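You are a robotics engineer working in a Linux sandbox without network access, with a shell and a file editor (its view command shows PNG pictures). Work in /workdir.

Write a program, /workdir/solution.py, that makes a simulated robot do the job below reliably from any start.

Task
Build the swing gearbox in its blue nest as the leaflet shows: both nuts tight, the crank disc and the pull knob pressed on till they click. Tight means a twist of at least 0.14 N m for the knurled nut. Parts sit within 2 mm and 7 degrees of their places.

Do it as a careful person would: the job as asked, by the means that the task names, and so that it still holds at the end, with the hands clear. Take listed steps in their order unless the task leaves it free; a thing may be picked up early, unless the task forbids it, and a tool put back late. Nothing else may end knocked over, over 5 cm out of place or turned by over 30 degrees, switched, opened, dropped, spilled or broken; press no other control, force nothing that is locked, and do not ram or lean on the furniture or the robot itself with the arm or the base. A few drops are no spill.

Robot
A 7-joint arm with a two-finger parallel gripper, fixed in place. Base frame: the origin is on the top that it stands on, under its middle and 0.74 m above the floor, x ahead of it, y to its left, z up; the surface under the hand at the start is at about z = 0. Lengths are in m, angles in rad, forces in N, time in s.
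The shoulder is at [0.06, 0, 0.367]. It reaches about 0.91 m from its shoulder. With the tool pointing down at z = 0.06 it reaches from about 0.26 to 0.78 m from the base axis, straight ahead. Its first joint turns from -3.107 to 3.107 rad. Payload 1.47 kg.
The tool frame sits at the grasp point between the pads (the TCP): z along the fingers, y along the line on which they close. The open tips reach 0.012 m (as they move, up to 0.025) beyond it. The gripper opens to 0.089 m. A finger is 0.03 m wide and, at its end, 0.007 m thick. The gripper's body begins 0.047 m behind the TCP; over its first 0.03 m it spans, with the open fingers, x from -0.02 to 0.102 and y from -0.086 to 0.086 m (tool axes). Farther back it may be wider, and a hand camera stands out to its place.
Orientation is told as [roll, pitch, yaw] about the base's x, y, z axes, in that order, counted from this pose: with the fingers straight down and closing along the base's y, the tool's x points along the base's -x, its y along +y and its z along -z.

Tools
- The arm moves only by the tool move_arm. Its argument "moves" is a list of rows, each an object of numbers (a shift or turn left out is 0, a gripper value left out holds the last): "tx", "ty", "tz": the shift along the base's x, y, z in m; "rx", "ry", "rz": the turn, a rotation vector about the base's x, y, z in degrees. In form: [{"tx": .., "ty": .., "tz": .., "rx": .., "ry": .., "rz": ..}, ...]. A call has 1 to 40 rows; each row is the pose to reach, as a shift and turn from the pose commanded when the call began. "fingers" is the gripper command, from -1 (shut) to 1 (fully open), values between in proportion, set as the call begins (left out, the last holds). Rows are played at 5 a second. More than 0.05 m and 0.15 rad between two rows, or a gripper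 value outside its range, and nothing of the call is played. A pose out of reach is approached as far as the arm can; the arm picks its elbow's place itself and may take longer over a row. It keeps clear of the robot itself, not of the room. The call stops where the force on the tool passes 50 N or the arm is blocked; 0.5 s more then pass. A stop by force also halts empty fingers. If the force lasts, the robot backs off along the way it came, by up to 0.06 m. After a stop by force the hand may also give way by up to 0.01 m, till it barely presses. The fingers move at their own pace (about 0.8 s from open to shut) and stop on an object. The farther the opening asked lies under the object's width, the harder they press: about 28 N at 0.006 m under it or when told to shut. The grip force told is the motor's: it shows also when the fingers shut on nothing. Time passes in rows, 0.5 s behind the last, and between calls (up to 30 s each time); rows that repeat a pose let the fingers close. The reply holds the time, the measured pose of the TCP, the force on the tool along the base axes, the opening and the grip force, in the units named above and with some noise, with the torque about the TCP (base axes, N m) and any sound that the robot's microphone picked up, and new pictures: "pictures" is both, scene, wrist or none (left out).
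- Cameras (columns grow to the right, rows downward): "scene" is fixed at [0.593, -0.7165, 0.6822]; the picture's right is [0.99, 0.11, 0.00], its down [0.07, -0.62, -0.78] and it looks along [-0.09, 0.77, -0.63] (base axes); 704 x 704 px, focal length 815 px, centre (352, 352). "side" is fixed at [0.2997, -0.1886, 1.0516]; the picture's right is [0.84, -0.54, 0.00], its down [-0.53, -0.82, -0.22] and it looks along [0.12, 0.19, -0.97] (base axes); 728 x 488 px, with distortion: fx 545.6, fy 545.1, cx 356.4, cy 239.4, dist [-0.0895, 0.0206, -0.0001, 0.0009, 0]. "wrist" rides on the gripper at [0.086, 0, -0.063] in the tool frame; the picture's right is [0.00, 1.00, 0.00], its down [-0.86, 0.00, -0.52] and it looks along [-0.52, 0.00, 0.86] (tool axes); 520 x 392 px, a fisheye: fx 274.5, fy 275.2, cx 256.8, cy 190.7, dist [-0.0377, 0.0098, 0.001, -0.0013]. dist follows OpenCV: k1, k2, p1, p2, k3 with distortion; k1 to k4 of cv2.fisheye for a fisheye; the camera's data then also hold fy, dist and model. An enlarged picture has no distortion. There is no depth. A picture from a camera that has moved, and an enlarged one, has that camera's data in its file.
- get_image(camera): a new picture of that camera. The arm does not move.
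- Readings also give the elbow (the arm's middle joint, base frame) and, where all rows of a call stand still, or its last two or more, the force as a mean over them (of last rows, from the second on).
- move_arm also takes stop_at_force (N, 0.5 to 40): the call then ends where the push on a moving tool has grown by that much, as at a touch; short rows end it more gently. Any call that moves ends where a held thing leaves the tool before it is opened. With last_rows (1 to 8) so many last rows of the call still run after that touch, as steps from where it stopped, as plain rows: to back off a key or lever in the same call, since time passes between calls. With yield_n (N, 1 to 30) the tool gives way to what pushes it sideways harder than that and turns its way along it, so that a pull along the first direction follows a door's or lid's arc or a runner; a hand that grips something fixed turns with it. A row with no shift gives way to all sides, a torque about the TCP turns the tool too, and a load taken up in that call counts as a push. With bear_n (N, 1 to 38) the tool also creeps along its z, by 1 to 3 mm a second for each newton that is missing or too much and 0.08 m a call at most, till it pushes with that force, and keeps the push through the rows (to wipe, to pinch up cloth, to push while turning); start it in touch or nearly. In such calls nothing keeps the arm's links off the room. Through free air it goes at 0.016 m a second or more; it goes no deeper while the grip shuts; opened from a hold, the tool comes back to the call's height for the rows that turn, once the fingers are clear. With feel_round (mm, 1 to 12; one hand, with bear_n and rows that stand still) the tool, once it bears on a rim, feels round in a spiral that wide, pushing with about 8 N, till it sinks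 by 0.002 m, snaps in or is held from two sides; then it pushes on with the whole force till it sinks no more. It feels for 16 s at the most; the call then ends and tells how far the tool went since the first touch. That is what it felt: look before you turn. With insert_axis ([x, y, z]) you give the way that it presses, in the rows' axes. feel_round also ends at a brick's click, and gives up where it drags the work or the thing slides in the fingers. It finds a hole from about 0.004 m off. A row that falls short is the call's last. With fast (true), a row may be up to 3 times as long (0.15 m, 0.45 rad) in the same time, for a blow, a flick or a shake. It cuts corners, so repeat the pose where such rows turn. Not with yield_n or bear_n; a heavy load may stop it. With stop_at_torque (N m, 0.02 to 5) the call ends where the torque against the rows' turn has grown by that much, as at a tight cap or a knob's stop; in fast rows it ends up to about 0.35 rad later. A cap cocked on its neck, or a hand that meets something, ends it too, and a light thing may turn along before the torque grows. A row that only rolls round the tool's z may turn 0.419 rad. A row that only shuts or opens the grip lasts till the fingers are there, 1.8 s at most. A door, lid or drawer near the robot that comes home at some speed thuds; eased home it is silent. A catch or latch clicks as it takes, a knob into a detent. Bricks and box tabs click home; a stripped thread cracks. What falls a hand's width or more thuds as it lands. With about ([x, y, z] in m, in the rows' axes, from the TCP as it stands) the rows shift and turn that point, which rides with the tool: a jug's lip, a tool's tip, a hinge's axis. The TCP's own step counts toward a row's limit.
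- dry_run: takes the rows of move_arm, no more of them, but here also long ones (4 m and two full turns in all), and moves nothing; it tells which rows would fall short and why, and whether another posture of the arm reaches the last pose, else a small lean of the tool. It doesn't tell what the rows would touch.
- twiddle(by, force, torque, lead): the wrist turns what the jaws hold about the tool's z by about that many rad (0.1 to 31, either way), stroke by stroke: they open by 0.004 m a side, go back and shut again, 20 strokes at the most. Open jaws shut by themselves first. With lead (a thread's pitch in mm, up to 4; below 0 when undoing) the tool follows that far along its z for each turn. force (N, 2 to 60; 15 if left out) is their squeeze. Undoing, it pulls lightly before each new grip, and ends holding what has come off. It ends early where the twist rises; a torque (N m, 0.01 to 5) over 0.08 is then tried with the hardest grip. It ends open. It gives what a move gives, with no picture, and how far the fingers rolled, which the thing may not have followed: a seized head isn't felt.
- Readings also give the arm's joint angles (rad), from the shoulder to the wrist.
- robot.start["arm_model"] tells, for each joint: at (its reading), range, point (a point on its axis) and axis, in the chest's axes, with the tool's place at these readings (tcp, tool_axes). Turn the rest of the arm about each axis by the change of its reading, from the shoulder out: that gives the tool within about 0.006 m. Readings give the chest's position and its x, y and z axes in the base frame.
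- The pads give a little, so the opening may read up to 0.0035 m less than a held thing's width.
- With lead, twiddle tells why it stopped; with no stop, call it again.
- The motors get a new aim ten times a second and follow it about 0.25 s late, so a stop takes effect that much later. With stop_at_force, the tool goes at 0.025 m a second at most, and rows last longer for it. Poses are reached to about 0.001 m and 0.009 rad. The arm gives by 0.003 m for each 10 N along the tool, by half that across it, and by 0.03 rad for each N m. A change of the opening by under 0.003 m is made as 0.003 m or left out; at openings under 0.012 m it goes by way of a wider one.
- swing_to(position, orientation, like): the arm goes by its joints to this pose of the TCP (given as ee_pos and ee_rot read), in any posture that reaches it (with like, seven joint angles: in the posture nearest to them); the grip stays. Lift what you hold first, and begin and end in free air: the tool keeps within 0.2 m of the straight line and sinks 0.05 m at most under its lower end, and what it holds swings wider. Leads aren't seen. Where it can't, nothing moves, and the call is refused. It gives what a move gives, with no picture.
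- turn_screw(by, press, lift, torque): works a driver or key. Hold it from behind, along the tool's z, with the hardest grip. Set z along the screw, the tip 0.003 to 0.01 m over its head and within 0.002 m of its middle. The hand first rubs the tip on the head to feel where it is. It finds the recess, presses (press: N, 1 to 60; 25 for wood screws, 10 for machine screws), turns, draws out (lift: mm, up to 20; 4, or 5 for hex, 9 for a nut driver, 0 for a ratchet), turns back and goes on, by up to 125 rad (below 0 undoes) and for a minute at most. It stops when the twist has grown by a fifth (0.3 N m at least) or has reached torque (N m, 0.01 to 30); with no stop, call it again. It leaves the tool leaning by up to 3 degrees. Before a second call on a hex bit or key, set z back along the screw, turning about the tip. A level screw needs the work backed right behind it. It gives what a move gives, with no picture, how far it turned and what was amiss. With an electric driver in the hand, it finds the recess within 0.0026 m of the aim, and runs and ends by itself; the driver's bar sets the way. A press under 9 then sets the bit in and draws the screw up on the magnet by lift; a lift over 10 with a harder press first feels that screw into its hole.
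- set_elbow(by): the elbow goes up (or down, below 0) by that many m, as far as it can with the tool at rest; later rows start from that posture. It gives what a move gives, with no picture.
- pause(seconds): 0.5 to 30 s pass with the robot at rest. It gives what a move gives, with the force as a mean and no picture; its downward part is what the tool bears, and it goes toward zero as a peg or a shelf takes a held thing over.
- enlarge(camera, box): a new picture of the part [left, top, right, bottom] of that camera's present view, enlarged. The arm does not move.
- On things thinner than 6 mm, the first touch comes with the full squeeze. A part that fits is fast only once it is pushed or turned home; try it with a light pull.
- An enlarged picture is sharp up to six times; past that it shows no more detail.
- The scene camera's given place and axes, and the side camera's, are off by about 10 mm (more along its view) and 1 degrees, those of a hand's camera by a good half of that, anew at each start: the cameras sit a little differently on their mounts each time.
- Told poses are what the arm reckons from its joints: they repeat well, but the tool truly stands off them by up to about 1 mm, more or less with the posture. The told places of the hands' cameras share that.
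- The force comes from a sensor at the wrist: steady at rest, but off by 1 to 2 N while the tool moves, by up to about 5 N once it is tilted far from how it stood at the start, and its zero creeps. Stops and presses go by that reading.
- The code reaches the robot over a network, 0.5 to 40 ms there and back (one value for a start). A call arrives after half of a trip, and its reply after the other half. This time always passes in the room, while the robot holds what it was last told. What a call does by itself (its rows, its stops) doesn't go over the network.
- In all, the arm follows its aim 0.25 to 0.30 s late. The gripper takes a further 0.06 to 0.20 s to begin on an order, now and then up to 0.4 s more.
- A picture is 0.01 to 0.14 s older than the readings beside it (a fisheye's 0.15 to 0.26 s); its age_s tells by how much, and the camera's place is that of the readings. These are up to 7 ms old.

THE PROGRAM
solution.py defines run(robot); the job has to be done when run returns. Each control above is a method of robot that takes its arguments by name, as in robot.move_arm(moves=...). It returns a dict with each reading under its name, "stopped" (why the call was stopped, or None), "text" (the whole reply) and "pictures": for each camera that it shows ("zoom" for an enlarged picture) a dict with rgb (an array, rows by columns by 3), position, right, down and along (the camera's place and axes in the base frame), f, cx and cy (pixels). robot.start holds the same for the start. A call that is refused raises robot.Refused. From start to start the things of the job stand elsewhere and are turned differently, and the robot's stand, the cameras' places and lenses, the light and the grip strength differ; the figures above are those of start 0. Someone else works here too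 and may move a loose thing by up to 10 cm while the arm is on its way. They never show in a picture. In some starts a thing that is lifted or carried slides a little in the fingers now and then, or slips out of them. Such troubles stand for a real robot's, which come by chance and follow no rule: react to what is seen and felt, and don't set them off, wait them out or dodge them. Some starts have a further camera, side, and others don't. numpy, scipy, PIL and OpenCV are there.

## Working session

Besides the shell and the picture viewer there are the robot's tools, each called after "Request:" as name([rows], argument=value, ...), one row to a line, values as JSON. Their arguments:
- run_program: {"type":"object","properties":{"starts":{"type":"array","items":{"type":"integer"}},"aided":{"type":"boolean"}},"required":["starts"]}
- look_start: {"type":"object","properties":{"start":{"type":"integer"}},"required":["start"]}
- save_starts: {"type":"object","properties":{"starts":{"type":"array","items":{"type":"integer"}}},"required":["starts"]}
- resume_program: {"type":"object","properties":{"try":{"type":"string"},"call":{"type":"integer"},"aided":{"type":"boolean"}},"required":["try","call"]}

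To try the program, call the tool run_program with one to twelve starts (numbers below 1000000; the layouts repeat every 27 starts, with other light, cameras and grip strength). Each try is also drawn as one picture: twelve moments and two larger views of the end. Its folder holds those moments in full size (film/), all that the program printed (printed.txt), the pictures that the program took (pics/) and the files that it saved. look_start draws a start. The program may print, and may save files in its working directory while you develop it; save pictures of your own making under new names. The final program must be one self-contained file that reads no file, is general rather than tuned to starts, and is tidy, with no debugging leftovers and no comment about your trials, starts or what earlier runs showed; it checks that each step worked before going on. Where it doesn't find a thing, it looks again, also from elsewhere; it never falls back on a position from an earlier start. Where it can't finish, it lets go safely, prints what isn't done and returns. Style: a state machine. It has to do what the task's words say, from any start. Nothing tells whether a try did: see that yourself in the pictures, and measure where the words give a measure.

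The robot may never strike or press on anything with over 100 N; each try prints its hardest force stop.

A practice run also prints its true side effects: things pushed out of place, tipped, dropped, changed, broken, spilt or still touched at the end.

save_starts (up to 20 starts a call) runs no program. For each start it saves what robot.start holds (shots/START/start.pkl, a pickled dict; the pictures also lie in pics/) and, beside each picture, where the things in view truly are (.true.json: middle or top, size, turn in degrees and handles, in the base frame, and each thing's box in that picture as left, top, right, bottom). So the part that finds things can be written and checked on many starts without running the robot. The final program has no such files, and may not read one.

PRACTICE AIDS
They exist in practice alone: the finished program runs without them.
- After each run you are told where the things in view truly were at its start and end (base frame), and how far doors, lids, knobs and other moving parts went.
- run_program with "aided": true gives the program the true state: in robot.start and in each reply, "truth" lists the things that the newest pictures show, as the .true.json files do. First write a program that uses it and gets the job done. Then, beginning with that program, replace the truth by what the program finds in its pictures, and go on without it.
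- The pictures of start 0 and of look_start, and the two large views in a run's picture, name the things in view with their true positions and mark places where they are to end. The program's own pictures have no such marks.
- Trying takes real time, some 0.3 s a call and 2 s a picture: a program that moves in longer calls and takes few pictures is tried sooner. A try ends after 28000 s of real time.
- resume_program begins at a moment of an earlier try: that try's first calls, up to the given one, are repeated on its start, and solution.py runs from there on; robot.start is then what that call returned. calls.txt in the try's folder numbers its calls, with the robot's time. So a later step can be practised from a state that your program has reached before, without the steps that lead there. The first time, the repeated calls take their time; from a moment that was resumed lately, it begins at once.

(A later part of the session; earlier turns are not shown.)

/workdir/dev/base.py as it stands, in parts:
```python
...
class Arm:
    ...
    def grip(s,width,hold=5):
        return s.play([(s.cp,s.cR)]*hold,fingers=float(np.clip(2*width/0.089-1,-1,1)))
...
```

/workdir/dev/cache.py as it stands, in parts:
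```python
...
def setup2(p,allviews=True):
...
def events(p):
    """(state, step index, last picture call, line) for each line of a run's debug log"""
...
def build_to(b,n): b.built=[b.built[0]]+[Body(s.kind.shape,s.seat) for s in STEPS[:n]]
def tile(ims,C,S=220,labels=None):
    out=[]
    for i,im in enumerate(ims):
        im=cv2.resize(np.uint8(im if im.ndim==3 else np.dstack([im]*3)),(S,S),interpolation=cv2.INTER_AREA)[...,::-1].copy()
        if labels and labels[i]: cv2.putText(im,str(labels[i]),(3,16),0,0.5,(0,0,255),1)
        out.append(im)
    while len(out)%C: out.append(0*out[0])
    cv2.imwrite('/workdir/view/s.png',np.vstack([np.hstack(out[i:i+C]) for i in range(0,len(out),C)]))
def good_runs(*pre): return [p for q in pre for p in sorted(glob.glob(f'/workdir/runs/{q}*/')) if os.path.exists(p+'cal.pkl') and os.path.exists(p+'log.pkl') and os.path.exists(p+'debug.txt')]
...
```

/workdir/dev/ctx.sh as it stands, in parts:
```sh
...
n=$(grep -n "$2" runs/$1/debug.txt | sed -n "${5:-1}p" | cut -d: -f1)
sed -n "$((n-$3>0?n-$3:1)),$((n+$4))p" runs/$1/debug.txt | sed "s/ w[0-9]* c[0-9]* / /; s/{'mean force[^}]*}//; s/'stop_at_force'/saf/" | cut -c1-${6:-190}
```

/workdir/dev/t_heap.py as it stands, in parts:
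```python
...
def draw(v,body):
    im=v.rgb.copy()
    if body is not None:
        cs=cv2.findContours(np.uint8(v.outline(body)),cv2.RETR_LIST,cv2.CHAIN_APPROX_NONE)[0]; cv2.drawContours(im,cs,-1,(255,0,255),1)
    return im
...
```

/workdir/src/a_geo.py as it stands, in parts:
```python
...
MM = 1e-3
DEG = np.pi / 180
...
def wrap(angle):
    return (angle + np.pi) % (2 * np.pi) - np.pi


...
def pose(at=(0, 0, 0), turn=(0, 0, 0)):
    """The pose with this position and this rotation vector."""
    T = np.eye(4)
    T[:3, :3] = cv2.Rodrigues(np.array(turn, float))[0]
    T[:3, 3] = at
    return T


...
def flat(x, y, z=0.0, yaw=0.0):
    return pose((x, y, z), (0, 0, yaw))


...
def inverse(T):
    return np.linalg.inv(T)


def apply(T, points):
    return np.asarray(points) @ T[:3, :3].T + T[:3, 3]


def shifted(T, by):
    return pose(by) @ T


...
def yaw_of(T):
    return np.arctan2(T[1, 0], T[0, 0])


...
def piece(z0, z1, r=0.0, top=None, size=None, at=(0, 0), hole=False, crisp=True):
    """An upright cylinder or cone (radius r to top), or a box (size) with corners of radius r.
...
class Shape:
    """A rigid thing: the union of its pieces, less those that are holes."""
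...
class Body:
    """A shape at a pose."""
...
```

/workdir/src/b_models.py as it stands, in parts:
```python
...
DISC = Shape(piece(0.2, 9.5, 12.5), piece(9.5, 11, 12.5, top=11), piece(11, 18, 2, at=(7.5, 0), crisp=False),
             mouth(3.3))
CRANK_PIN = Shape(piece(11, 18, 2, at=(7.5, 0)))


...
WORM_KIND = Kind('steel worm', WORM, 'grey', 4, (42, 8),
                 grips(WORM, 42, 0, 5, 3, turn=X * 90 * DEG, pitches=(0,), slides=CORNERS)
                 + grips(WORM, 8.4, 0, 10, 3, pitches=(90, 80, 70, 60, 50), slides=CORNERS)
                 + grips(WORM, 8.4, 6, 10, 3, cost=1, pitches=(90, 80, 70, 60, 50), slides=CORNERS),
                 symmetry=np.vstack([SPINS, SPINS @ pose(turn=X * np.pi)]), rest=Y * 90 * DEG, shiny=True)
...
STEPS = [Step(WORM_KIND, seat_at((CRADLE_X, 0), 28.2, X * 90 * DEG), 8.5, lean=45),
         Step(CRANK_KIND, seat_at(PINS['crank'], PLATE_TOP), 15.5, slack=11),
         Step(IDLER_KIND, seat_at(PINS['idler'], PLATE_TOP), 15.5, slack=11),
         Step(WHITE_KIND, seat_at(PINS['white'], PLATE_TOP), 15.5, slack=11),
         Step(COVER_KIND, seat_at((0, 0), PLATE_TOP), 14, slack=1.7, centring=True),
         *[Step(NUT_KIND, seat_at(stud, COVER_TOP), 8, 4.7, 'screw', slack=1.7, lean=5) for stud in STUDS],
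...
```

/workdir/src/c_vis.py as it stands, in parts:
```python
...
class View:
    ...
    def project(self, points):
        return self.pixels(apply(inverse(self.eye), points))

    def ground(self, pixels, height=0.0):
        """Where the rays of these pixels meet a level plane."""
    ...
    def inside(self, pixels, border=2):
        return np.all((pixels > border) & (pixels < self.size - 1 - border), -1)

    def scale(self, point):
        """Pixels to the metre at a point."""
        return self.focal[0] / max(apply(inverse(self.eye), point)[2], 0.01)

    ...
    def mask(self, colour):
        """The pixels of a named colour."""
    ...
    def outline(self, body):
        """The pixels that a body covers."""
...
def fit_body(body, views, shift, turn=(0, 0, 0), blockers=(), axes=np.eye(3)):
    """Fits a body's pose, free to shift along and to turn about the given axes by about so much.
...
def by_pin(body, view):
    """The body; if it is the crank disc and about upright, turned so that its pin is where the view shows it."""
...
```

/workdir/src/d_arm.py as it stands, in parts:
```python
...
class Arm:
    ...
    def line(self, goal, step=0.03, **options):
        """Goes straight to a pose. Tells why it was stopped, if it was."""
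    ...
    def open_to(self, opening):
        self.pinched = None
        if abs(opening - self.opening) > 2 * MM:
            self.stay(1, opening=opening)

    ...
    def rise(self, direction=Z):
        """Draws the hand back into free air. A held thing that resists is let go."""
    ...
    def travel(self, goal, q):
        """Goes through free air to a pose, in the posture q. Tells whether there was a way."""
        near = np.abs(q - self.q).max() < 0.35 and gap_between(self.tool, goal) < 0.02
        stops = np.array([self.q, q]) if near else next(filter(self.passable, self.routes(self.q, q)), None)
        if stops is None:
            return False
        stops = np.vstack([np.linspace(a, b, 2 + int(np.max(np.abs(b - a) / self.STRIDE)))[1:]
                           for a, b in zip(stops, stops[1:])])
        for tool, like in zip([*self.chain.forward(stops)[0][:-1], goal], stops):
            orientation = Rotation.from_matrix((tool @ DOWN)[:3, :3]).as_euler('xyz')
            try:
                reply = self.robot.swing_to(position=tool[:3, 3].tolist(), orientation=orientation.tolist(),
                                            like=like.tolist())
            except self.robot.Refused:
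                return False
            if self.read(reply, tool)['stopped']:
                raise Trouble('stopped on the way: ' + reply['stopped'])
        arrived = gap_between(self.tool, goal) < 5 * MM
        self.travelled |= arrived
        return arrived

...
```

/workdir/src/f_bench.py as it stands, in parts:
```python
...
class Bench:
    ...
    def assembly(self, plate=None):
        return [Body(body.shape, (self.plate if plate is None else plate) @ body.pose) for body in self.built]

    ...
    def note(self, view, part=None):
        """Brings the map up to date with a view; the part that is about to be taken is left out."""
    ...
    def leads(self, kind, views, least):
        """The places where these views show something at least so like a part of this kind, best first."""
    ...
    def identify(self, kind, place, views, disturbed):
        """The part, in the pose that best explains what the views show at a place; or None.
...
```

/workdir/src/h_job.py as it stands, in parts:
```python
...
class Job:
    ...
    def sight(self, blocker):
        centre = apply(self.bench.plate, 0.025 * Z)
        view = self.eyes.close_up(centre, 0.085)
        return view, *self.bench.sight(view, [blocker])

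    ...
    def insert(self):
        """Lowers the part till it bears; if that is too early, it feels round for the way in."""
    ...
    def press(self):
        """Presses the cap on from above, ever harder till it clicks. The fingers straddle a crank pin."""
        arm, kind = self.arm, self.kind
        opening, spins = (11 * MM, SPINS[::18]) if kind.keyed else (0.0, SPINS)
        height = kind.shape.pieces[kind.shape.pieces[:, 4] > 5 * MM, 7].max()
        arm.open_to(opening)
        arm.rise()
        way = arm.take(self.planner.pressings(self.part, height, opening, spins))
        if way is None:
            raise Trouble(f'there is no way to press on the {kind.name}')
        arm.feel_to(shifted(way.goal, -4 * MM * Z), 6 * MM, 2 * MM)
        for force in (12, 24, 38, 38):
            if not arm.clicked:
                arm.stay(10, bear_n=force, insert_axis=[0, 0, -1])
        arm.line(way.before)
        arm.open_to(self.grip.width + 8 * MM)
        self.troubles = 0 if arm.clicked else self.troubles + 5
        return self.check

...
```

Request:
run_program(starts=[362,372,381,385,386,387,388,389,393,397,399,402], aided=true)

```text
start 362: the program ran to its end; ended at 697 s after 329 calls; force stops 0; side effects: none; picture: runs/030_start362/film.png
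truly, at the start (base frame, m): crank gear middle [0.356, -0.019, 0.017], turned 80.0 degrees; idler gear middle [0.323, -0.244, 0.01], turned 59.0 degrees; worm gear middle [0.232, 0.167, 0.018], turned 168.0 degrees; steel worm middle [0.15, -0.177, 0.004], turned 110.0 degrees; gearbox cover middle [0.274, -0.516, 0.014], turned -125.0 degrees; knurled nut middle [0.21, -0.412, 0.006], turned 138.0 degrees; knurled nut middle [0.031, -0.229, 0.006], turned 3.0 degrees; crank disc middle [0.138, -0.291, 0.009], turned -65.0 degrees; pull knob middle [0.082, -0.388, 0.01], turned -46.0 degrees; gearbox leaflet middle [0.488, -0.153, 0.133], turned -96.0 degrees; gearbox plate middle [0.219, -0.164, 0.028], turned -97.0 degrees
truly, at the end (base frame, m): crank gear middle [0.216, -0.19, 0.031], turned 9.0 degrees; idler gear middle [0.219, -0.165, 0.024], turned 11.0 degrees; worm gear middle [0.223, -0.139, 0.032], turned 133.0 degrees; steel worm middle [0.225, -0.121, 0.028], turned 83.0 degrees; gearbox cover middle [0.219, -0.165, 0.027], turned -97.0 degrees; knurled nut middle [0.232, -0.214, 0.045], turned 154.0 degrees; knurled nut middle [0.199, -0.153, 0.045], turned 62.0 degrees; crank disc middle [0.216, -0.19, 0.049], turned -98.0 degrees; pull knob middle [0.223, -0.139, 0.052], turned -18.0 degrees; gearbox plate middle [0.219, -0.165, 0.028], turned -97.0 degrees; gearbox leaflet middle [0.488, -0.153, 0.133], turned -96.0 degrees
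The gearbox is built.
calls 330 clock 697.2 wall 1359 cpu 36

start 372: the program ran to its end; ended at 657 s after 300 calls; force stops 0; side effects: none; picture: runs/030_start372/film.png
truly, at the start (base frame, m): crank gear middle [0.509, 0.027, 0.017], turned -124.0 degrees; idler gear middle [0.178, 0.163, 0.01], turned 7.0 degrees; worm gear middle [0.377, 0.109, 0.024], turned -153.0 degrees; steel worm middle [0.296, 0.176, 0.01], turned -116.0 degrees; gearbox cover middle [0.574, -0.227, 0.014], turned -179.0 degrees; knurled nut middle [0.607, -0.112, 0.006], turned 14.0 degrees; knurled nut middle [0.631, -0.075, 0.006], turned 162.0 degrees; crank disc middle [0.561, -0.075, 0.009], turned -24.0 degrees; pull knob middle [0.561, -0.357, 0.01], turned 140.0 degrees; gearbox plate middle [0.448, -0.073, 0.028], turned -48.0 degrees
truly, at the end (base frame, m): crank gear middle [0.465, -0.092, 0.031], turned -125.0 degrees; idler gear middle [0.448, -0.073, 0.024], turned 63.0 degrees; worm gear middle [0.431, -0.054, 0.032], turned 115.0 degrees; steel worm middle [0.418, -0.04, 0.028], turned 132.0 degrees; gearbox cover middle [0.449, -0.073, 0.027], turned -48.0 degrees; knurled nut middle [0.494, -0.095, 0.045], turned 13.0 degrees; knurled nut middle [0.426, -0.081, 0.045], turned 92.0 degrees; crank disc middle [0.465, -0.092, 0.049], turned -50.0 degrees; pull knob middle [0.431, -0.054, 0.052], turned 110.0 degrees; gearbox plate middle [0.448, -0.073, 0.028], turned -48.0 degrees; gearbox leaflet middle [0.642, 0.133, 0.133], turned -47.0 degrees
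carry: stopped on the way: the held thing left the tool; the commanded pose is now the measured one
carry: the yellow idler gear slipped out of the fingers
carry: stopped on the way: the held thing left the tool; the commanded pose is now the measured one
The gearbox is built.
calls 301 clock 657.2 wall 1222 cpu 49

start 381: the program ran to its end; ended at 630 s after 298 calls; force stops 0; side effects: none; picture: runs/030_start381/film.png
truly, at the start (base frame, m): crank gear middle [0.356, 0.399, 0.017], turned -80.0 degrees; idler gear middle [0.27, 0.407, 0.01], turned 132.0 degrees; worm gear middle [0.183, 0.457, 0.018], turned -171.0 degrees; steel worm middle [0.105, 0.392, 0.006], turned -159.0 degrees; gearbox cover middle [0.607, 0.417, 0.014], turned -23.0 degrees; knurled nut middle [0.509, 0.285, 0.006], turned -176.0 degrees; knurled nut middle [0.301, 0.22, 0.006], turned -22.0 degrees; crank disc middle [0.513, 0.208, 0.009], turned 137.0 degrees; pull knob middle [0.468, 0.274, 0.01], turned -165.0 degrees; gearbox leaflet middle [0.351, 0.589, 0.133], turned 0.0 degrees; gearbox plate middle [0.336, 0.302, 0.028], turned 0.0 degrees
truly, at the end (base frame, m): crank gear middle [0.362, 0.301, 0.031], turned -93.0 degrees; idler gear middle [0.336, 0.301, 0.024], turned 138.0 degrees; worm gear middle [0.31, 0.301, 0.032], turned -147.0 degrees; steel worm middle [0.291, 0.302, 0.028], turned -1.0 degrees; gearbox cover middle [0.336, 0.302, 0.027], turned 0.0 degrees; knurled nut middle [0.383, 0.32, 0.045], turned -164.0 degrees; knurled nut middle [0.327, 0.28, 0.045], turned 8.0 degrees; crank disc middle [0.362, 0.301, 0.049], turned -1.0 degrees; pull knob middle [0.31, 0.301, 0.052], turned 155.0 degrees; gearbox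 plate middle [0.336, 0.302, 0.028], turned 0.0 degrees; gearbox leaflet middle [0.351, 0.589, 0.133], turned 0.0 degrees
The gearbox is built.
calls 299 clock 630.1 wall 1213 cpu 30

start 385: the program ran to its end; ended at 680 s after 320 calls; force stops 0; side effects: none; picture: runs/030_start385/film.png
truly, at the start (base frame, m): crank gear middle [0.302, -0.116, 0.017], turned 162.0 degrees; idler gear middle [0.376, -0.007, 0.01], turned -20.0 degrees; worm gear middle [0.177, 0.165, 0.018], turned 92.0 degrees; steel worm middle [0.222, -0.315, 0.01], turned -1.0 degrees; gearbox cover middle [0.04, -0.527, 0.014], turned 156.0 degrees; knurled nut middle [0.327, -0.258, 0.006], turned 28.0 degrees; knurled nut middle [0.273, -0.422, 0.006], turned -36.0 degrees; crank disc middle [-0.024, -0.209, 0.009], turned -171.0 degrees; pull knob middle [0.123, -0.437, 0.01], turned -84.0 degrees
truly, at the end (base frame, m): crank gear middle [0.199, -0.244, 0.031], turned 162.0 degrees; idler gear middle [0.202, -0.218, 0.024], turned -118.0 degrees; worm gear middle [0.204, -0.192, 0.032], turned -44.0 degrees; steel worm middle [0.206, -0.174, 0.028], turned -96.0 degrees; gearbox cover middle [0.202, -0.218, 0.027], turned -95.0 degrees; knurled nut middle [0.181, -0.207, 0.045], turned -62.0 degrees; knurled nut middle [0.216, -0.267, 0.045], turned -87.0 degrees; crank disc middle [0.199, -0.244, 0.049], turned -97.0 degrees; pull knob middle [0.204, -0.192, 0.052], turned -35.0 degrees; gearbox plate middle [0.202, -0.218, 0.028], turned -96.0 degrees; gearbox leaflet middle [0.473, -0.285, 0.133], turned -93.0 degrees
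aim: the steel worm lies askew in the fingers
The gearbox is built.
calls 321 clock 679.8 wall 1266 cpu 39

start 386: the program ran to its end; ended at 662 s after 389 calls; force stops 0; side effects: none; picture: runs/030_start386/film.png
truly, at the start (base frame, m): crank gear middle [0.345, -0.054, 0.017], turned 98.0 degrees; idler gear middle [0.271, -0.323, 0.01], turned -135.0 degrees; worm gear middle [0.39, 0.102, 0.018], turned -179.0 degrees; steel worm middle [0.21, -0.316, 0.004], turned -152.0 degrees; gearbox cover middle [0.305, -0.45, 0.014], turned -170.0 degrees; knurled nut middle [0.053, -0.285, 0.006], turned -108.0 degrees; knurled nut middle [0.173, -0.469, 0.006], turned 171.0 degrees; crank disc middle [0.285, -0.066, 0.009], turned 39.0 degrees; pull knob middle [0.037, -0.333, 0.01], turned 142.0 degrees; gearbox leaflet middle [0.49, -0.147, 0.133], turned -94.0 degrees; gearbox plate middle [0.204, -0.142, 0.028], turned -94.0 degrees
truly, at the end (base frame, m): crank gear middle [0.345, -0.054, 0.017], turned 98.0 degrees; idler gear middle [0.271, -0.323, 0.01], turned -135.0 degrees; worm gear middle [0.39, 0.102, 0.018], turned -179.0 degrees; steel worm middle [0.201, -0.109, 0.019], turned 88.0 degrees; gearbox cover middle [0.305, -0.45, 0.014], turned -170.0 degrees; knurled nut middle [0.053, -0.285, 0.006], turned -108.0 degrees; knurled nut middle [0.173, -0.469, 0.006], turned 171.0 degrees; crank disc middle [0.285, -0.066, 0.009], turned 39.0 degrees; pull knob middle [0.037, -0.333, 0.01], turned 142.0 degrees; gearbox plate middle [0.204, -0.142, 0.028], turned -94.0 degrees; gearbox leaflet middle [0.49, -0.147, 0.133], turned -94.0 degrees
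carry: stopped on the way: the held thing left the tool; the commanded pose is now the measured one
check: the steel worm does not sit in its place
approach: there is no way to take the steel worm
approach: there is no way to take the steel worm
approach: there is no way to take the steel worm
approach: there is no way to take the steel worm
approach: there is no way to take the steel worm
approach: there is no way to take the steel worm
approach: there is no way to take the steel worm
approach: there is no way to take the steel worm
approach: there is no way to take the steel worm
approach: there is no way to take the steel worm
approach: there is no way to take the steel worm
approach: there is no way to take the steel worm
approach: there is no way to take the steel worm
approach: there is no way to take the steel worm
approach: there is no way to take the steel worm
approach: there is no way to take the steel worm
approach: there is no way to take the steel worm
approach: there is no way to take the steel worm
Not done: steel worm, black crank gear, yellow idler gear, white gear, cover, knurled nut, knurled nut, pull knob, crank disc
calls 390 clock 662.2 wall 812 cpu 173

start 387: the program ran to its end; ended at 880 s after 433 calls; force stops 0; side effects: none; picture: runs/030_start387/film.png
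truly, at the start (base frame, m): crank gear middle [0.404, -0.157, 0.017], turned 112.0 degrees; idler gear middle [0.407, -0.257, 0.01], turned -57.0 degrees; worm gear middle [0.317, 0.051, 0.018], turned 105.0 degrees; steel worm middle [0.481, -0.09, 0.004], turned 147.0 degrees; gearbox cover middle [0.378, -0.535, 0.014], turned 35.0 degrees; knurled nut middle [0.283, -0.221, 0.006], turned 131.0 degrees; knurled nut middle [0.221, -0.581, 0.006], turned -68.0 degrees; crank disc middle [0.316, -0.704, 0.009], turned -108.0 degrees; pull knob middle [0.282, -0.503, 0.01], turned -2.0 degrees; gearbox plate middle [0.288, -0.338, 0.028], turned -89.0 degrees; gearbox leaflet middle [0.569, -0.33, 0.133], turned -90.0 degrees
truly, at the end (base frame, m): crank gear middle [0.288, -0.364, 0.031], turned 52.0 degrees; idler gear middle [0.288, -0.338, 0.024], turned -60.0 degrees; worm gear middle [0.288, -0.312, 0.032], turned 66.0 degrees; steel worm middle [0.287, -0.293, 0.028], turned 90.0 degrees; gearbox cover middle [0.288, -0.338, 0.027], turned -89.0 degrees; knurled nut middle [0.266, -0.329, 0.045], turned 129.0 degrees; knurled nut middle [0.308, -0.385, 0.045], turned -12.0 degrees; crank disc middle [0.288, -0.364, 0.049], turned -95.0 degrees; pull knob middle [0.288, -0.312, 0.052], turned -22.0 degrees; gearbox plate middle [0.288, -0.338, 0.028], turned -89.0 degrees; gearbox leaflet middle [0.569, -0.33, 0.133], turned -90.0 degrees
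approach: the yellow idler gear is no longer where it was
carry: stopped on the way: the held thing left the tool; the commanded pose is now the measured one
carry: stopped on the way: the held thing left the tool; the commanded pose is now the measured one
carry: stopped on the way: the held thing left the tool; the commanded pose is now the measured one
The gearbox is built.
calls 434 clock 879.8 wall 1495 cpu 105

start 388: the program ran to its end; ended at 712 s after 375 calls; force stops 0; side effects: none; picture: runs/030_start388/film.png
truly, at the start (base frame, m): crank gear middle [0.102, 0.35, 0.023], turned -130.0 degrees; idler gear middle [0.315, 0.22, 0.01], turned 50.0 degrees; worm gear middle [0.364, 0.175, 0.018], turned -94.0 degrees; steel worm middle [0.199, 0.376, 0.004], turned -155.0 degrees; gearbox cover middle [0.456, -0.141, 0.014], turned 80.0 degrees; knurled nut middle [0.386, 0.013, 0.006], turned 40.0 degrees; knurled nut middle [0.439, 0.056, 0.006], turned 104.0 degrees; crank disc middle [0.336, -0.007, 0.009], turned 154.0 degrees; pull knob middle [0.487, 0.038, 0.01], turned -10.0 degrees; gearbox leaflet middle [0.437, 0.337, 0.133], turned -39.0 degrees; gearbox plate middle [0.244, 0.136, 0.028], turned -41.0 degrees
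truly, at the end (base frame, m): crank gear middle [0.264, 0.12, 0.031], turned -152.0 degrees; idler gear middle [0.244, 0.136, 0.024], turned 3.0 degrees; worm gear middle [0.225, 0.153, 0.032], turned -36.0 degrees; steel worm middle [0.21, 0.165, 0.028], turned -40.0 degrees; gearbox cover middle [0.244, 0.136, 0.027], turned -41.0 degrees; knurled nut middle [0.292, 0.12, 0.045], turned 50.0 degrees; knurled nut middle [0.223, 0.126, 0.045], turned 159.0 degrees; crank disc middle [0.264, 0.12, 0.049], turned -44.0 degrees; pull knob middle [0.225, 0.153, 0.052], turned -31.0 degrees; gearbox plate middle [0.244, 0.136, 0.028], turned -41.0 degrees; gearbox leaflet middle [0.437, 0.337, 0.133], turned -39.0 degrees
grasp: the fingers did not close on the white gear
The gearbox is built.
calls 376 clock 712.2 wall 1420 cpu 49

start 389: the program ran to its end; ended at 749 s after 387 calls; force stops 0; side effects: none; picture: runs/030_start389/film.png
truly, at the start (base frame, m): crank gear middle [0.356, -0.019, 0.017], turned 80.0 degrees; idler gear middle [0.323, -0.244, 0.01], turned 59.0 degrees; worm gear middle [0.232, 0.167, 0.018], turned 168.0 degrees; steel worm middle [0.15, -0.177, 0.004], turned 110.0 degrees; gearbox cover middle [0.274, -0.516, 0.014], turned -125.0 degrees; knurled nut middle [0.21, -0.412, 0.006], turned 138.0 degrees; knurled nut middle [0.031, -0.229, 0.006], turned 3.0 degrees; crank disc middle [0.138, -0.291, 0.009], turned -65.0 degrees; pull knob middle [0.082, -0.388, 0.01], turned -46.0 degrees
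truly, at the end (base frame, m): crank gear middle [0.216, -0.19, 0.031], turned -3.0 degrees; idler gear middle [0.22, -0.164, 0.024], turned -11.0 degrees; worm gear middle [0.223, -0.138, 0.032], turned 128.0 degrees; steel worm middle [0.225, -0.12, 0.028], turned 82.0 degrees; gearbox cover middle [0.219, -0.164, 0.027], turned -97.0 degrees; knurled nut middle [0.233, -0.213, 0.045], turned 108.0 degrees; knurled nut middle [0.199, -0.153, 0.045], turned 19.0 degrees; crank disc middle [0.216, -0.19, 0.049], turned -96.0 degrees; pull knob middle [0.223, -0.138, 0.052], turned 34.0 degrees; gearbox plate middle [0.219, -0.164, 0.028], turned -97.0 degrees; gearbox leaflet middle [0.488, -0.153, 0.133], turned -96.0 degrees
grasp: the fingers did not get down round the steel worm
The gearbox is built.
calls 388 clock 748.9 wall 1427 cpu 40

start 393: the program ran to its end; ended at 762 s after 364 calls; force stops 1, the hardest at 62 N; side effects: none; picture: runs/030_start393/film.png
truly, at the start (base frame, m): crank gear middle [0.021, 0.315, 0.017], turned 110.0 degrees; idler gear middle [0.164, 0.404, 0.01], turned -87.0 degrees; worm gear middle [0.257, 0.296, 0.018], turned -113.0 degrees; steel worm middle [0.298, 0.218, 0.004], turned 74.0 degrees; gearbox cover middle [0.386, 0.173, 0.014], turned -6.0 degrees; knurled nut middle [0.337, 0.28, 0.006], turned 34.0 degrees; knurled nut middle [0.43, -0.068, 0.006], turned 116.0 degrees; crank disc middle [0.319, 0.012, 0.009], turned -7.0 degrees; pull knob middle [0.487, -0.106, 0.01], turned -154.0 degrees; gearbox leaflet middle [0.479, 0.33, 0.133], turned -41.0 degrees; gearbox plate middle [0.264, 0.142, 0.028], turned -41.0 degrees
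truly, at the end (base frame, m): crank gear middle [0.283, 0.125, 0.031], turned 26.0 degrees; idler gear middle [0.264, 0.142, 0.024], turned -132.0 degrees; worm gear middle [0.244, 0.159, 0.032], turned -116.0 degrees; steel worm middle [0.23, 0.172, 0.028], turned -41.0 degrees; gearbox cover middle [0.264, 0.142, 0.027], turned -41.0 degrees; knurled nut middle [0.243, 0.132, 0.045], turned 35.0 degrees; knurled nut middle [0.312, 0.125, 0.045], turned 74.0 degrees; crank disc middle [0.283, 0.125, 0.049], turned -43.0 degrees; pull knob middle [0.244, 0.159, 0.052], turned -86.0 degrees; gearbox plate middle [0.264, 0.142, 0.028], turned -41.0 degrees; gearbox leaflet middle [0.479, 0.33, 0.133], turned -41.0 degrees
approach: the knurled nut is no longer where it was
carry: stopped on the way: the held thing left the tool; the commanded pose is now the measured one
find: stopped on the way: the force on the tool passed its limit at 62 N (the readings are from after the stop); the commanded pose is now the measured one
The gearbox is built.
calls 365 clock 762.2 wall 1435 cpu 67

start 397: the program ran to its end; ended at 708 s after 326 calls; force stops 0; side effects: none; picture: runs/030_start397/film.png
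truly, at the start (base frame, m): crank gear middle [0.578, 0.544, 0.017], turned -159.0 degrees; idler gear middle [0.768, 0.386, 0.01], turned 160.0 degrees; worm gear middle [0.576, 0.255, 0.018], turned -150.0 degrees; steel worm middle [0.517, 0.238, 0.004], turned 49.0 degrees; gearbox cover middle [0.361, 0.12, 0.014], turned 130.0 degrees; knurled nut middle [0.456, 0.198, 0.006], turned 7.0 degrees; knurled nut middle [0.171, 0.21, 0.006], turned 135.0 degrees; crank disc middle [0.256, 0.155, 0.009], turned 34.0 degrees; pull knob middle [0.337, 0.305, 0.01], turned -28.0 degrees; gearbox leaflet middle [0.648, 0.102, 0.133], turned -131.0 degrees; gearbox plate middle [0.439, 0.286, 0.028], turned -131.0 degrees
truly, at the end (base frame, m): crank gear middle [0.421, 0.267, 0.031], turned -137.0 degrees; idler gear middle [0.439, 0.286, 0.024], turned -159.0 degrees; worm gear middle [0.456, 0.306, 0.032], turned 160.0 degrees; steel worm middle [0.468, 0.32, 0.028], turned 48.0 degrees; gearbox cover middle [0.439, 0.286, 0.027], turned -131.0 degrees; knurled nut middle [0.422, 0.238, 0.045], turned 12.0 degrees; knurled nut middle [0.428, 0.307, 0.045], turned 144.0 degrees; crank disc middle [0.421, 0.267, 0.049], turned -132.0 degrees; pull knob middle [0.456, 0.306, 0.052], turned -28.0 degrees; gearbox plate middle [0.439, 0.286, 0.028], turned -131.0 degrees; gearbox leaflet middle [0.648, 0.102, 0.133], turned -131.0 degrees
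The gearbox is built.
calls 327 clock 708.3 wall 1338 cpu 46

start 399: the program ran to its end; ended at 634 s after 290 calls; force stops 0; side effects: none; picture: runs/030_start399/film.png
truly, at the start (base frame, m): crank gear middle [0.509, 0.027, 0.017], turned -124.0 degrees; idler gear middle [0.178, 0.163, 0.01], turned 7.0 degrees; worm gear middle [0.377, 0.109, 0.024], turned -153.0 degrees; steel worm middle [0.296, 0.176, 0.01], turned -116.0 degrees; gearbox cover middle [0.574, -0.227, 0.014], turned -179.0 degrees; knurled nut middle [0.607, -0.112, 0.006], turned 14.0 degrees; knurled nut middle [0.631, -0.075, 0.006], turned 162.0 degrees; crank disc middle [0.561, -0.075, 0.009], turned -24.0 degrees; pull knob middle [0.561, -0.357, 0.01], turned 140.0 degrees; gearbox leaflet middle [0.642, 0.134, 0.133], turned -47.0 degrees; gearbox plate middle [0.448, -0.073, 0.028], turned -48.0 degrees
truly, at the end (base frame, m): crank gear middle [0.466, -0.092, 0.031], turned -126.0 degrees; idler gear middle [0.448, -0.072, 0.024], turned 57.0 degrees; worm gear middle [0.43, -0.053, 0.032], turned 125.0 degrees; steel worm middle [0.418, -0.039, 0.028], turned 132.0 degrees; gearbox cover middle [0.448, -0.072, 0.027], turned -48.0 degrees; knurled nut middle [0.494, -0.094, 0.045], turned 15.0 degrees; knurled nut middle [0.426, -0.08, 0.045], turned 152.0 degrees; crank disc middle [0.466, -0.092, 0.049], turned -49.0 degrees; pull knob middle [0.43, -0.053, 0.052], turned 122.0 degrees; gearbox plate middle [0.448, -0.072, 0.028], turned -48.0 degrees; gearbox leaflet middle [0.642, 0.134, 0.133], turned -47.0 degrees
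The gearbox is built.
calls 291 clock 634.5 wall 1215 cpu 36

start 402: the program ran to its end; ended at 688 s after 290 calls; force stops 0; side effects: none; picture: runs/030_start402/film.png
truly, at the start (base frame, m): crank gear middle [0.157, 0.433, 0.017], turned -85.0 degrees; idler gear middle [0.204, 0.343, 0.01], turned -77.0 degrees; worm gear middle [0.36, 0.156, 0.018], turned -122.0 degrees; steel worm middle [-0.042, 0.252, 0.004], turned 56.0 degrees; gearbox cover middle [0.495, -0.012, 0.014], turned 153.0 degrees; knurled nut middle [0.432, 0.086, 0.006], turned -52.0 degrees; knurled nut middle [0.266, 0.033, 0.006], turned -80.0 degrees; crank disc middle [0.279, -0.027, 0.009], turned -55.0 degrees; pull knob middle [0.464, -0.174, 0.01], turned 23.0 degrees; gearbox plate middle [0.326, 0.078, 0.028], turned -39.0 degrees; gearbox leaflet middle [0.545, 0.196, 0.133], turned -44.0 degrees
truly, at the end (base frame, m): crank gear middle [0.346, 0.062, 0.031], turned -105.0 degrees; idler gear middle [0.326, 0.078, 0.024], turned -107.0 degrees; worm gear middle [0.306, 0.095, 0.032], turned 98.0 degrees; steel worm middle [0.291, 0.107, 0.028], turned 141.0 degrees; gearbox cover middle [0.326, 0.078, 0.027], turned -39.0 degrees; knurled nut middle [0.374, 0.064, 0.045], turned -43.0 degrees; knurled nut middle [0.305, 0.067, 0.045], turned -122.0 degrees; crank disc middle [0.346, 0.062, 0.049], turned -39.0 degrees; pull knob middle [0.306, 0.095, 0.052], turned 23.0 degrees; gearbox plate middle [0.326, 0.078, 0.028], turned -39.0 degrees; gearbox leaflet middle [0.545, 0.196, 0.133], turned -44.0 degrees
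The gearbox is built.
calls 291 clock 687.9 wall 1305 cpu 42
```

```bash
cd /workdir && grep -n -B14 -A8 "TROUBLE stopped on the way: the force" runs/030_start393/debug.txt | grep -v STATE | cut -c1-220; echo; grep "misturn\|STEP\|true_up" runs/030_start387/debug.txt | tail -5;  for r in runs/030*; do echo $r $(grep "misturn" $r/debug.txt | tail -2); done
```

```text
438-  #303 move_10 {'bear_n': 12, 'insert_axis': [0, 0, -1]} t679.6 w1280 c53 p[0.2459, 0.1596, 0.0875] r[ 0.   -0.   -2.29] F[-2.9, -2.0, 14.7] o0.0 g21.7 {'mean force': [-1.82, -1.92, 11.91]}  
439-  #304 move_10 {'bear_n': 24, 'insert_axis': [0, 0, -1]} t682.2 w1291 c53 p[0.2457, 0.16, 0.0871] r[ 0.  -0.  -2.3] F[-3.8, -5.3, 26.5] o0.0 g21.9 {'mean force': [-3.58, -4.02, 23.92]}  
440-  #305 move_10 {'bear_n': 38, 'insert_axis': [0, 0, -1]} t684.8 w1299 c53 p[0.2459, 0.1602, 0.0861] r[ 0.  -0.  -2.3] F[-6.5, -6.7, 38.3] o0.0 g21.9 {'heard': 'snap', 'mean force': [-6.0, -7.21, 37.44]}  
441-  #306 move_1  t685.6 w1302 c53 p[0.2449, 0.158, 0.0866] r[ 0.    0.01 -2.29] F[-0.1, 0.0, 9.5] o0.0 g22.2   
442-  #307 move_1 {'fingers': -0.393} t687.2 w1305 c53 p[0.2447, 0.158, 0.0866] r[ 0.    0.01 -2.29] F[0.1, -0.4, 0.1] o0.0269 g0.0 {'mean force': [-0.03, -0.63, 0.95]}  
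444-  #309 enlarge
445-sight 0.72 [-0.2   0.02 -0.43  0.04 -0.18  0.01  0.06  0.41  0.01]
446-check 0.73 0.93 [ 0.1 -0.6 -0. ] 0.3 False
447-misturn 0.0
449-STEP crank disc
451-  #310 swing  t689.9 w1312 c54 p[0.2639, 0.1404, 0.0981] r[-0.04 -0.04 -2.29] F[-6.4, 5.2, 4.5] o0.0391 g4.3  the force on the tool passed its limit at 62 N (the readings are from after the stop); the commanded pose 
452:TROUBLE stopped on the way: the force on the tool passed its limit at 62 N (the readings are from after the stop); the commanded pose is now the measured one
454-  #311 move_2  t690.9 w1314 c54 p[0.2651, 0.1394, 0.1153] r[-0.03 -0.04 -2.29] F[0.0, -0.5, 0.2] o0.0377 g0.0   
457-  #312 swing  t692.3 w1315 c54 p[0.2818, 0.158, 0.2461] r[-0.    0.   -2.44] F[-0.3, -0.5, 0.2] o0.0377 g0.0    dq 0.00
458-  #314 enlarge
459-  #315 get_image

misturn 0.0
misturn 0.0
STEP crank disc
misturn 0.1
misturn -2.2
runs/030_start362 misturn 0.4 misturn -0.3
runs/030_start372 misturn -6.0 misturn -1.6
runs/030_start381 misturn 0.7 misturn -0.5
runs/030_start385 misturn 0.8 misturn 0.1
runs/030_start386 misturn -0.0 misturn -0.0
runs/030_start387 misturn 0.1 misturn -2.2
runs/030_start388 misturn -1.0 misturn 1.6
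runs/030_start389 misturn -0.7 misturn 0.4
runs/030_start393 misturn 2.7 misturn 0.0
runs/030_start397 misturn -5.5 misturn 0.3
runs/030_start399 misturn 1.3 misturn -0.5
runs/030_start402 misturn -0.4 misturn -0.1
```

```bash
cd /workdir && for r in 393 397 399 381; do grep -A2 "'heard': 'snap'" runs/030_start$r/debug.txt | grep "#" | sed 's/, .insert_axis.*} t/ t/; s/ w[0-9]* c[0-9]*//; s/{.mean.*//' | cut -c1-150; echo; done; grep -B8 "#303" runs/030_start393/debug.txt | cut -c1-170
```

```text
  #305 move_10 {'bear_n': 38 t684.8 p[0.2459, 0.1602, 0.0861] r[ 0.  -0.  -2.3] F[-6.5, -6.7, 38.3] o0.0 g21.9 {'heard': 'snap', 'mean force': [-6.0, 
  #306 move_1  t685.6 p[0.2449, 0.158, 0.0866] r[ 0.    0.01 -2.29] F[-0.1, 0.0, 9.5] o0.0 g22.2   
  #307 move_1 {'fingers': -0.393} t687.2 p[0.2447, 0.158, 0.0866] r[ 0.    0.01 -2.29] F[0.1, -0.4, 0.1] o0.0269 g0.0 
  #348 move_10 {'bear_n': 38 t745.3 p[0.2844, 0.1255, 0.0756] r[0.   0.   2.48] F[-8.9, -5.0, 39.4] o0.0092 g8.8 {'heard': 'snap', 'mean force': [-8.3
  #349 move_1  t746.2 p[0.2825, 0.1239, 0.0809] r[0.   0.   2.48] F[-0.3, -0.2, 0.3] o0.0109 g0.0  stopped in row 1: the held thing left the tool; the
  #350 move_1 {'fingers': -0.258} t747.1 p[0.2825, 0.1239, 0.0809] r[0.   0.   2.48] F[-0.2, -0.4, 0.3] o0.0326 g0.1 

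  #283 move_10 {'bear_n': 24 t645.8 p[0.4578, 0.3081, 0.0863] r[-0.   -0.   -2.99] F[-6.3, -4.4, 24.4] o0.0 g21.9 {'heard': 'snap', 'mean force': [-6.
  #284 move_1  t646.5 p[0.456, 0.3058, 0.0862] r[-0.    0.01 -3.  ] F[0.0, 0.3, 8.3] o0.0 g21.9   
  #285 move_1 {'fingers': -0.393} t648.1 p[0.4558, 0.3056, 0.0862] r[-0.    0.01 -3.  ] F[0.4, 0.4, 0.0] o0.0269 g0.1 
  #319 move_10 {'bear_n': 24 t701.6 p[0.4223, 0.2672, 0.0756] r[-0.    0.   -2.38] F[-6.6, -6.2, 25.7] o0.0109 g0.5 {'heard': 'snap', 'mean force': [-
  #320 move_1  t702.5 p[0.4195, 0.2659, 0.0823] r[-0.    0.   -2.38] F[0.1, 0.2, 0.2] o0.0105 g0.0   
  #321 move_1 {'fingers': -0.258} t703.5 p[0.4194, 0.266, 0.0822] r[ 0.    0.   -2.38] F[0.3, 0.0, -0.1] o0.0325 g0.0 

  #241 move_10 {'bear_n': 12 t572.7 p[0.4325, -0.053, 0.0868] r[0.   0.   1.44] F[-2.5, 0.2, 11.7] o0.0 g22.2 {'heard': 'snap', 'mean force': [-2.47, 
  #242 move_1  t573.5 p[0.4285, -0.0529, 0.0876] r[0.   0.   1.44] F[0.2, 0.3, -0.5] o0.0 g22.6   
  #243 move_1 {'fingers': -0.393} t574.6 p[0.4288, -0.0529, 0.0876] r[0.   0.   1.44] F[0.4, 0.3, -0.3] o0.0267 g0.0 
  #274 move_10 {'bear_n': 38 t616.7 p[0.4691, -0.0921, 0.0758] r[ 0.   -0.    2.28] F[-12.8, 4.1, 39.2] o0.0071 g1.6 {'heard': 'snap', 'mean force': [
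  #275 move_1  t618.0 p[0.4642, -0.092, 0.0767] r[0.   0.   2.28] F[0.0, -0.8, 1.9] o0.0112 g0.1   
  #276 move_1 {'fingers': -0.258} t619.1 p[0.4644, -0.0918, 0.0762] r[ 0.   -0.    2.28] F[-0.7, 0.4, 0.7] o0.0332 g0.1 

  #248 move_10 {'bear_n': 12 t564.9 p[0.3109, 0.3024, 0.0862] r[-0.   -0.    2.44] F[-1.7, -1.9, 11.9] o0.0 g22.1 {'heard': 'snap', 'mean force': [-1.
  #249 move_1  t565.6 p[0.3084, 0.3013, 0.0872] r[0.   0.   2.44] F[0.0, 0.2, 0.0] o0.0 g23.3   
  #250 move_1 {'fingers': -0.393} t566.8 p[0.3084, 0.3013, 0.087] r[0.   0.   2.44] F[0.0, 0.0, 0.1] o0.0268 g0.0 
  #282 move_10 {'bear_n': 24 t612.9 p[0.3613, 0.3005, 0.0756] r[-0.05  0.04  3.1 ] F[-6.1, -5.3, 23.9] o0.0112 g1.0 {'heard': 'snap', 'mean force': [-
  #283 move_1  t613.6 p[0.3605, 0.2979, 0.0837] r[-0.05  0.05  3.1 ] F[-0.2, 0.3, 0.4] o0.0108 g0.0   
  #284 move_1 {'fingers': -0.258} t614.7 p[0.3605, 0.298, 0.0837] r[-0.05  0.05  3.1 ] F[0.0, 0.1, 0.0] o0.0328 g0.2 

  #299 enlarge
sight 0.73 [-0.46 -0.06 -0.57  0.07 -0.2  -0.03  0.08 -0.01  0.24]
check 0.68 0.96 [ 0.  -0.3  1.7] 0.8 False
misturn 0.0
STATE press
  #300 move_1 {'fingers': -1.0} t674.6 w1268 c53 p[0.2493, 0.1653, 0.0931] r[ 0.   -0.05 -2.3 ] F[0.1, -0.6, 0.5] o0.0 g22.6 {'mean force': [0.19, -0.62, 0.3]}  
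  #301 swing  t675.6 w1269 c53 p[0.2444, 0.1587, 0.0921] r[ 0.   -0.   -2.29] F[0.2, -0.3, 0.0] o0.0 g22.2    dq 0.16
  #302 move_5 {'stop_at_force': 3.5} t677.1 w1272 c53 p[0.2446, 0.1591, 0.0877] r[ 0.  -0.  -2.3] F[-0.3, -0.4, 1.4] o0.0 g21.7  stopped in row 5: the force on the tool c
  #303 move_10 {'bear_n': 12, 'insert_axis': [0, 0, -1]} t679.6 w1280 c53 p[0.2459, 0.1596, 0.0875] r[ 0.   -0.   -2.29] F[-2.9, -2.0, 14.7] o0.0 g21.7 {'mean force': [-1
```

```bash
cd /workdir && cat > /tmp/e.py <<'E'
import sys; sys.path.insert(0,'dev'); from sub import sub
sub('d_arm.py',[('''        near = np.abs(q - self.q).max() < 0.35 and gap''','''        self.rise()
        near = np.abs(q - self.q).max() < 0.35 and gap''')])
sub('h_job.py',[('''        arm.line(way.before)
        arm.open_to(self.grip.width + 8 * MM)
''','''        arm.line(shifted(way.before, 8 * MM * Z))       # the arm has given under the push
        arm.rise()
        arm.open_to(self.grip.width + 8 * MM)
''')])
E
python /tmp/e.py; cat > dev/t_d.py <<'E'
from dev.cache import *
import dev.off as O
ims=[];labs=[]
for r in ('387','388','393','402'):
    p=R('030_start'+r); j,V=setup2(p); b=j.bench; build_to(b,8)
    cs=[c for s,d,c,l in events(p) if l.startswith('misturn') and d==8]
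    for c in cs[-2:]:
        v=V(c); plate,_=b.sight(v,[Body(DISC,b.plate@STEPS[8].seat)]); seat=plate@STEPS[8].seat
        part,s=fit_body(Body(DISC,seat),[v],np.array([0.4,0.4,2])*MM,[1.5*DEG]*3,b.assembly(plate)); part=by_pin(part,v)
        t={t['name']:t for t in v.truth}; tr=t['crank disc']['yaw']-t['gearbox plate']['yaw'] if 'gearbox plate' in t else t['crank disc']['yaw']-t['gearbox cover']['yaw']
        im=draw(v,[part,Body(CRANK_PIN,part.pose)],k=4)[...,::-1]; x,y=np.int32(v.project(part.middle)*4); h=int(4*0.02*v.scale(part.middle))
        ims.append(im[max(0,y-h):y+h,max(0,x-h):x+h]); labs.append(f'{r} {yaw_of(inverse(seat)@part.pose)/DEG:.1f} / {tr:.0f}'); print(v.scale(part.middle)/1000)
tile(ims,4,300,labs)
E
./py -m dev.t_d
```

```text
3.095187851949949
3.142240490269045
3.2058632743982027
3.0846138863070443
3.1266642323450897
3.131907558624799
2.5911392128148707
2.46107889344161
```

View /workdir/view/s.png

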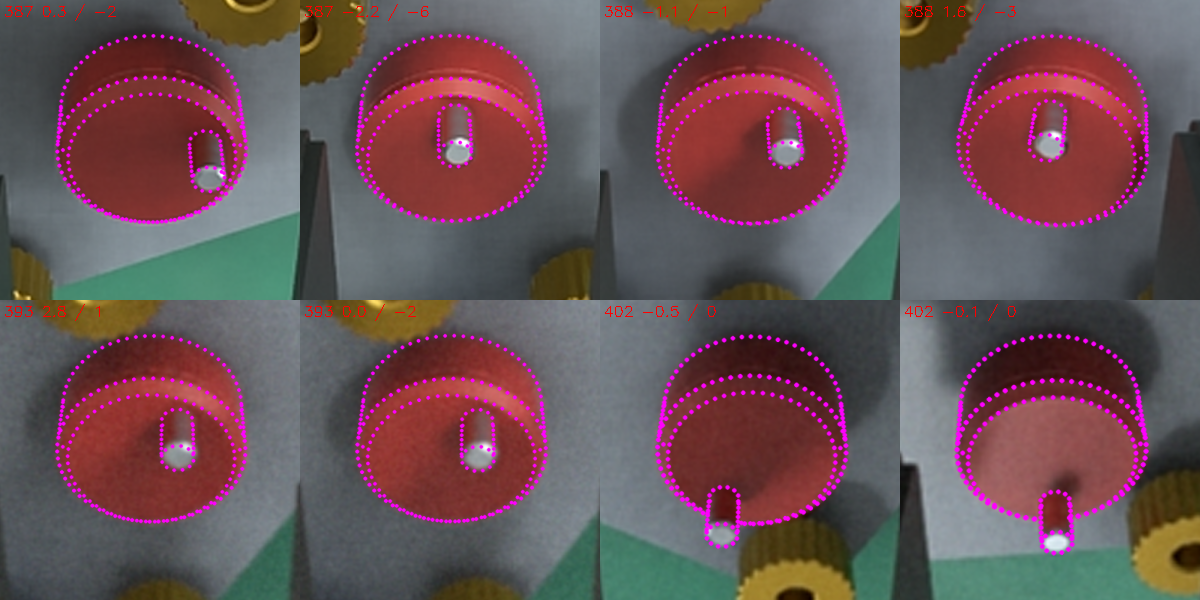

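```bash
cd /workdir && cat > dev/t_d2.py <<'E'
from dev.cache import *
import dev.off as O
from multiprocessing import Pool
def P(*a,**k): return piece(*a,at=(7.5,0),**k)
VAR={'now':Shape(P(11,18,2)),'r1.8':Shape(P(11,18,1.8)),'top2':Shape(P(17.4,18,2,top=1.5)),'top1.8':Shape(P(17.9,18,1.8)),'cham':Shape(P(11,17.5,1.9),P(17.5,18,1.9,top=1.5)),'short':Shape(P(15,17.5,1.9),P(17.5,18,1.9,top=1.5))}
def one(p):
    j,V=setup2(p); b=j.bench; build_to(b,8); out=[]
    for c in [c for s,d,c,l in events(p) if l.startswith('check') and d==8]:
        v=V(c); t={t['name']:t for t in v.truth}
        if 'crank disc' not in t or t['crank disc']['centre'][2]<0.047 or t['crank disc']['tilt']>4: continue
        plate,_=b.sight(v,[Body(DISC,b.plate@STEPS[8].seat)]); seat=plate@STEPS[8].seat
        part,s=fit_body(Body(DISC,seat),[v],np.array([0.4,0.4,2])*MM,[1.5*DEG]*3,b.assembly(plate))
        row=[]
        for n,sh in VAR.items():
            O.CRANK_PIN=sh; row.append(wrap(yaw_of(by_pin(part,v).pose)-t['crank disc']['yaw']*DEG)/DEG)
        O.CRANK_PIN=VAR['now']; d=by_pin(part,v)
        for r in (2.6,):
            for _ in range(3):
                o=v.outline(Body(Shape(P(17.7,17.8,r)),d.pose))&~v.mask('red')
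                if not o.any(): break
                g=v.ground(np.argwhere(o).mean(0)[::-1],apply(d.pose,np.array([7.5,0,17.7])*MM)[2]); x,y,_=apply(inverse(d.pose),g); d=Body(DISC,d.pose@flat(0,0,0,np.arctan2(y,x)))
            row.append(wrap(yaw_of(d.pose)-t['crank disc']['yaw']*DEG)/DEG)
        out.append(row)
    return out
if __name__=='__main__':
    with Pool(2) as Q: E=np.array(sum(Q.map(one,good_runs('023','025','027','030')),[]))
    print(len(E),list(VAR)); print(E.mean(0),np.sqrt((E**2).mean(0)),np.percentile(np.abs(E),[50,90,100],axis=0),sep='\n')
E
time ./py -m dev.t_d2
```

```text
87 ['now', 'r1.8', 'top2', 'top1.8', 'cham', 'short']
[2.2  2.1  1.22 1.48 1.53 1.42 1.73]
[14.63 14.42 13.57 14.27 12.06 13.72 14.44]
[[  1.47   1.64   0.58   1.73   0.76   0.57   0.91]
 [  5.22   4.64   1.53   5.03   2.49   2.11   2.13]
 [134.05 132.29 126.23 130.6  111.8  127.58 134.15]]
real	2m18.035s
user	4m8.056s
sys	0m2.993s
```

```bash
cd /workdir && cat > dev/t_d3.py <<'E'
from dev.t_d2 import *
VAR={k:VAR[k] for k in ('now','top2','short')}
def one(p):
    j,V=setup2(p); b=j.bench; build_to(b,8); out=[]
    for s,c,l in [(s,c,l) for s,d,c,l in events(p) if l.startswith(('check','identify','held')) and d==8]:
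        v=V(c); t={t['name']:t for t in v.truth}.get('crank disc')
        if not t or t['tilt']>10 or not v.inside(v.project(np.array(t['centre'])),30): continue
        part,su=fit_body(Body(DISC,pose(np.array(t['centre'])-0.009*Z)),[v],np.array([1.5,1.5,2])*MM,[(1+t['tilt'])*DEG]*2+[0],b.assembly())
        row=[]
        for n,sh in VAR.items():
            O.CRANK_PIN=sh; row.append(wrap(yaw_of(by_pin(part,v).pose)-t['yaw']*DEG)/DEG)
        out.append((p[-13:],c,l[:4],round(su,2),np.array(row)))
    return out
if __name__=='__main__':
    with Pool(2) as Q: res=sum(Q.map(one,good_runs('023','025','027','030')),[])
    for k in ('chec','iden','held'):
        E=np.array([r[-1] for r in res if r[2]==k]); print(k,len(E),np.percentile(np.abs(E),[50,90],axis=0).ravel())
    for r in res:
        if np.abs(r[-1]).max()>7: print(r)
E
time ./py -m dev.t_d3
```

```text
chec 87 [1.24 0.59 0.44 5.05 1.47 1.53]
iden 82 [1.55 0.67 0.53 4.18 1.5  1.56]
held 48 [0.82 1.31 0.82 2.81 2.86 2.9 ]
('023_start120/', 286, 'chec', np.float64(0.87), array([133.71, 128.15, 111.42]))
('025_start306/', 283, 'held', np.float64(0.89), array([   1.18,   -0.72, -153.27]))
real	2m12.920s
user	4m3.797s
sys	0m2.270s
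```

```bash
cd /workdir && cat > /tmp/e.py <<'E'
import sys; sys.path.insert(0,'dev'); from sub import sub
sub('b_models.py',[('''CRANK_PIN = Shape(piece(11, 18, 2, at=(7.5, 0)))
''','''CRANK_PIN = Shape(piece(17.4, 18, 2, top=1.5, at=(7.5, 0)))         # its top alone, as its flank mirrors the disc
''')])
E
python /tmp/e.py; cat > dev/t_386.py <<'E'
from dev.cache import *
import dev.off as O
p=R('023_start120'); j,V=setup2(p); ims=[V(286).rgb]; print([t for t in V(286).truth if 'disc' in t['name']])
p=R('030_start386'); j,V=setup2(p); b=j.bench; k=WORM_KIND
cs=sorted({c for s,d,c,l in events(p) if l.startswith('identify') and s=='find'})
for c in cs[1:3]:
    ids=[i for i in range(c+1) if j.L[i][0] in('enlarge','get_image')][-3:]
    vs=[V(i) for i in ids if j.L[i][0]=='enlarge']
    part=b.identify(k,b.leads(k,vs[:1],0.3)[0],vs,True); b.note(vs[0],part)
    print(len(vs),apply(inverse(b.plate),part.middle)/MM,(inverse(b.plate)@part.pose)[:3,2], apply(inverse(b.plate),[t for t in vs[0].truth if t['name']=='steel worm'][0]['centre'])/MM)
    ims+=[draw(vs[0],[part],k=1)[...,::-1]]
tile(ims,3,360)
E
./py -m dev.t_386
```

```text
[{'name': 'crank disc', 'centre': [0.26, -0.274, 0.049], 'size': [0.025, 0.025, 0.018], 'yaw': -80.0, 'tilt': 1, 'foot_top_z': [0.04, 0.059]}]
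3 [-32.72  -6.19  17.82] [-0.04  1.   -0.04] [-33.36  -6.01  19.15]Traceback (most recent call last):
  File "<frozen runpy>", line 203, in _run_module_as_main
  File "<frozen runpy>", line 88, in _run_code
  File "/workdir/dev/t_386.py", line 10, in <module>
    print(len(vs),apply(inverse(b.plate),part.middle)/MM,(inverse(b.plate)@part.pose)[:3,2], apply(inverse(b.plate),[t for t in vs[0].truth if t['name']=='steel worm'][0]['centre'])/MM)
                                         ^^^^^^^^^^^
AttributeError: 'NoneType' object has no attribute 'middle'
```

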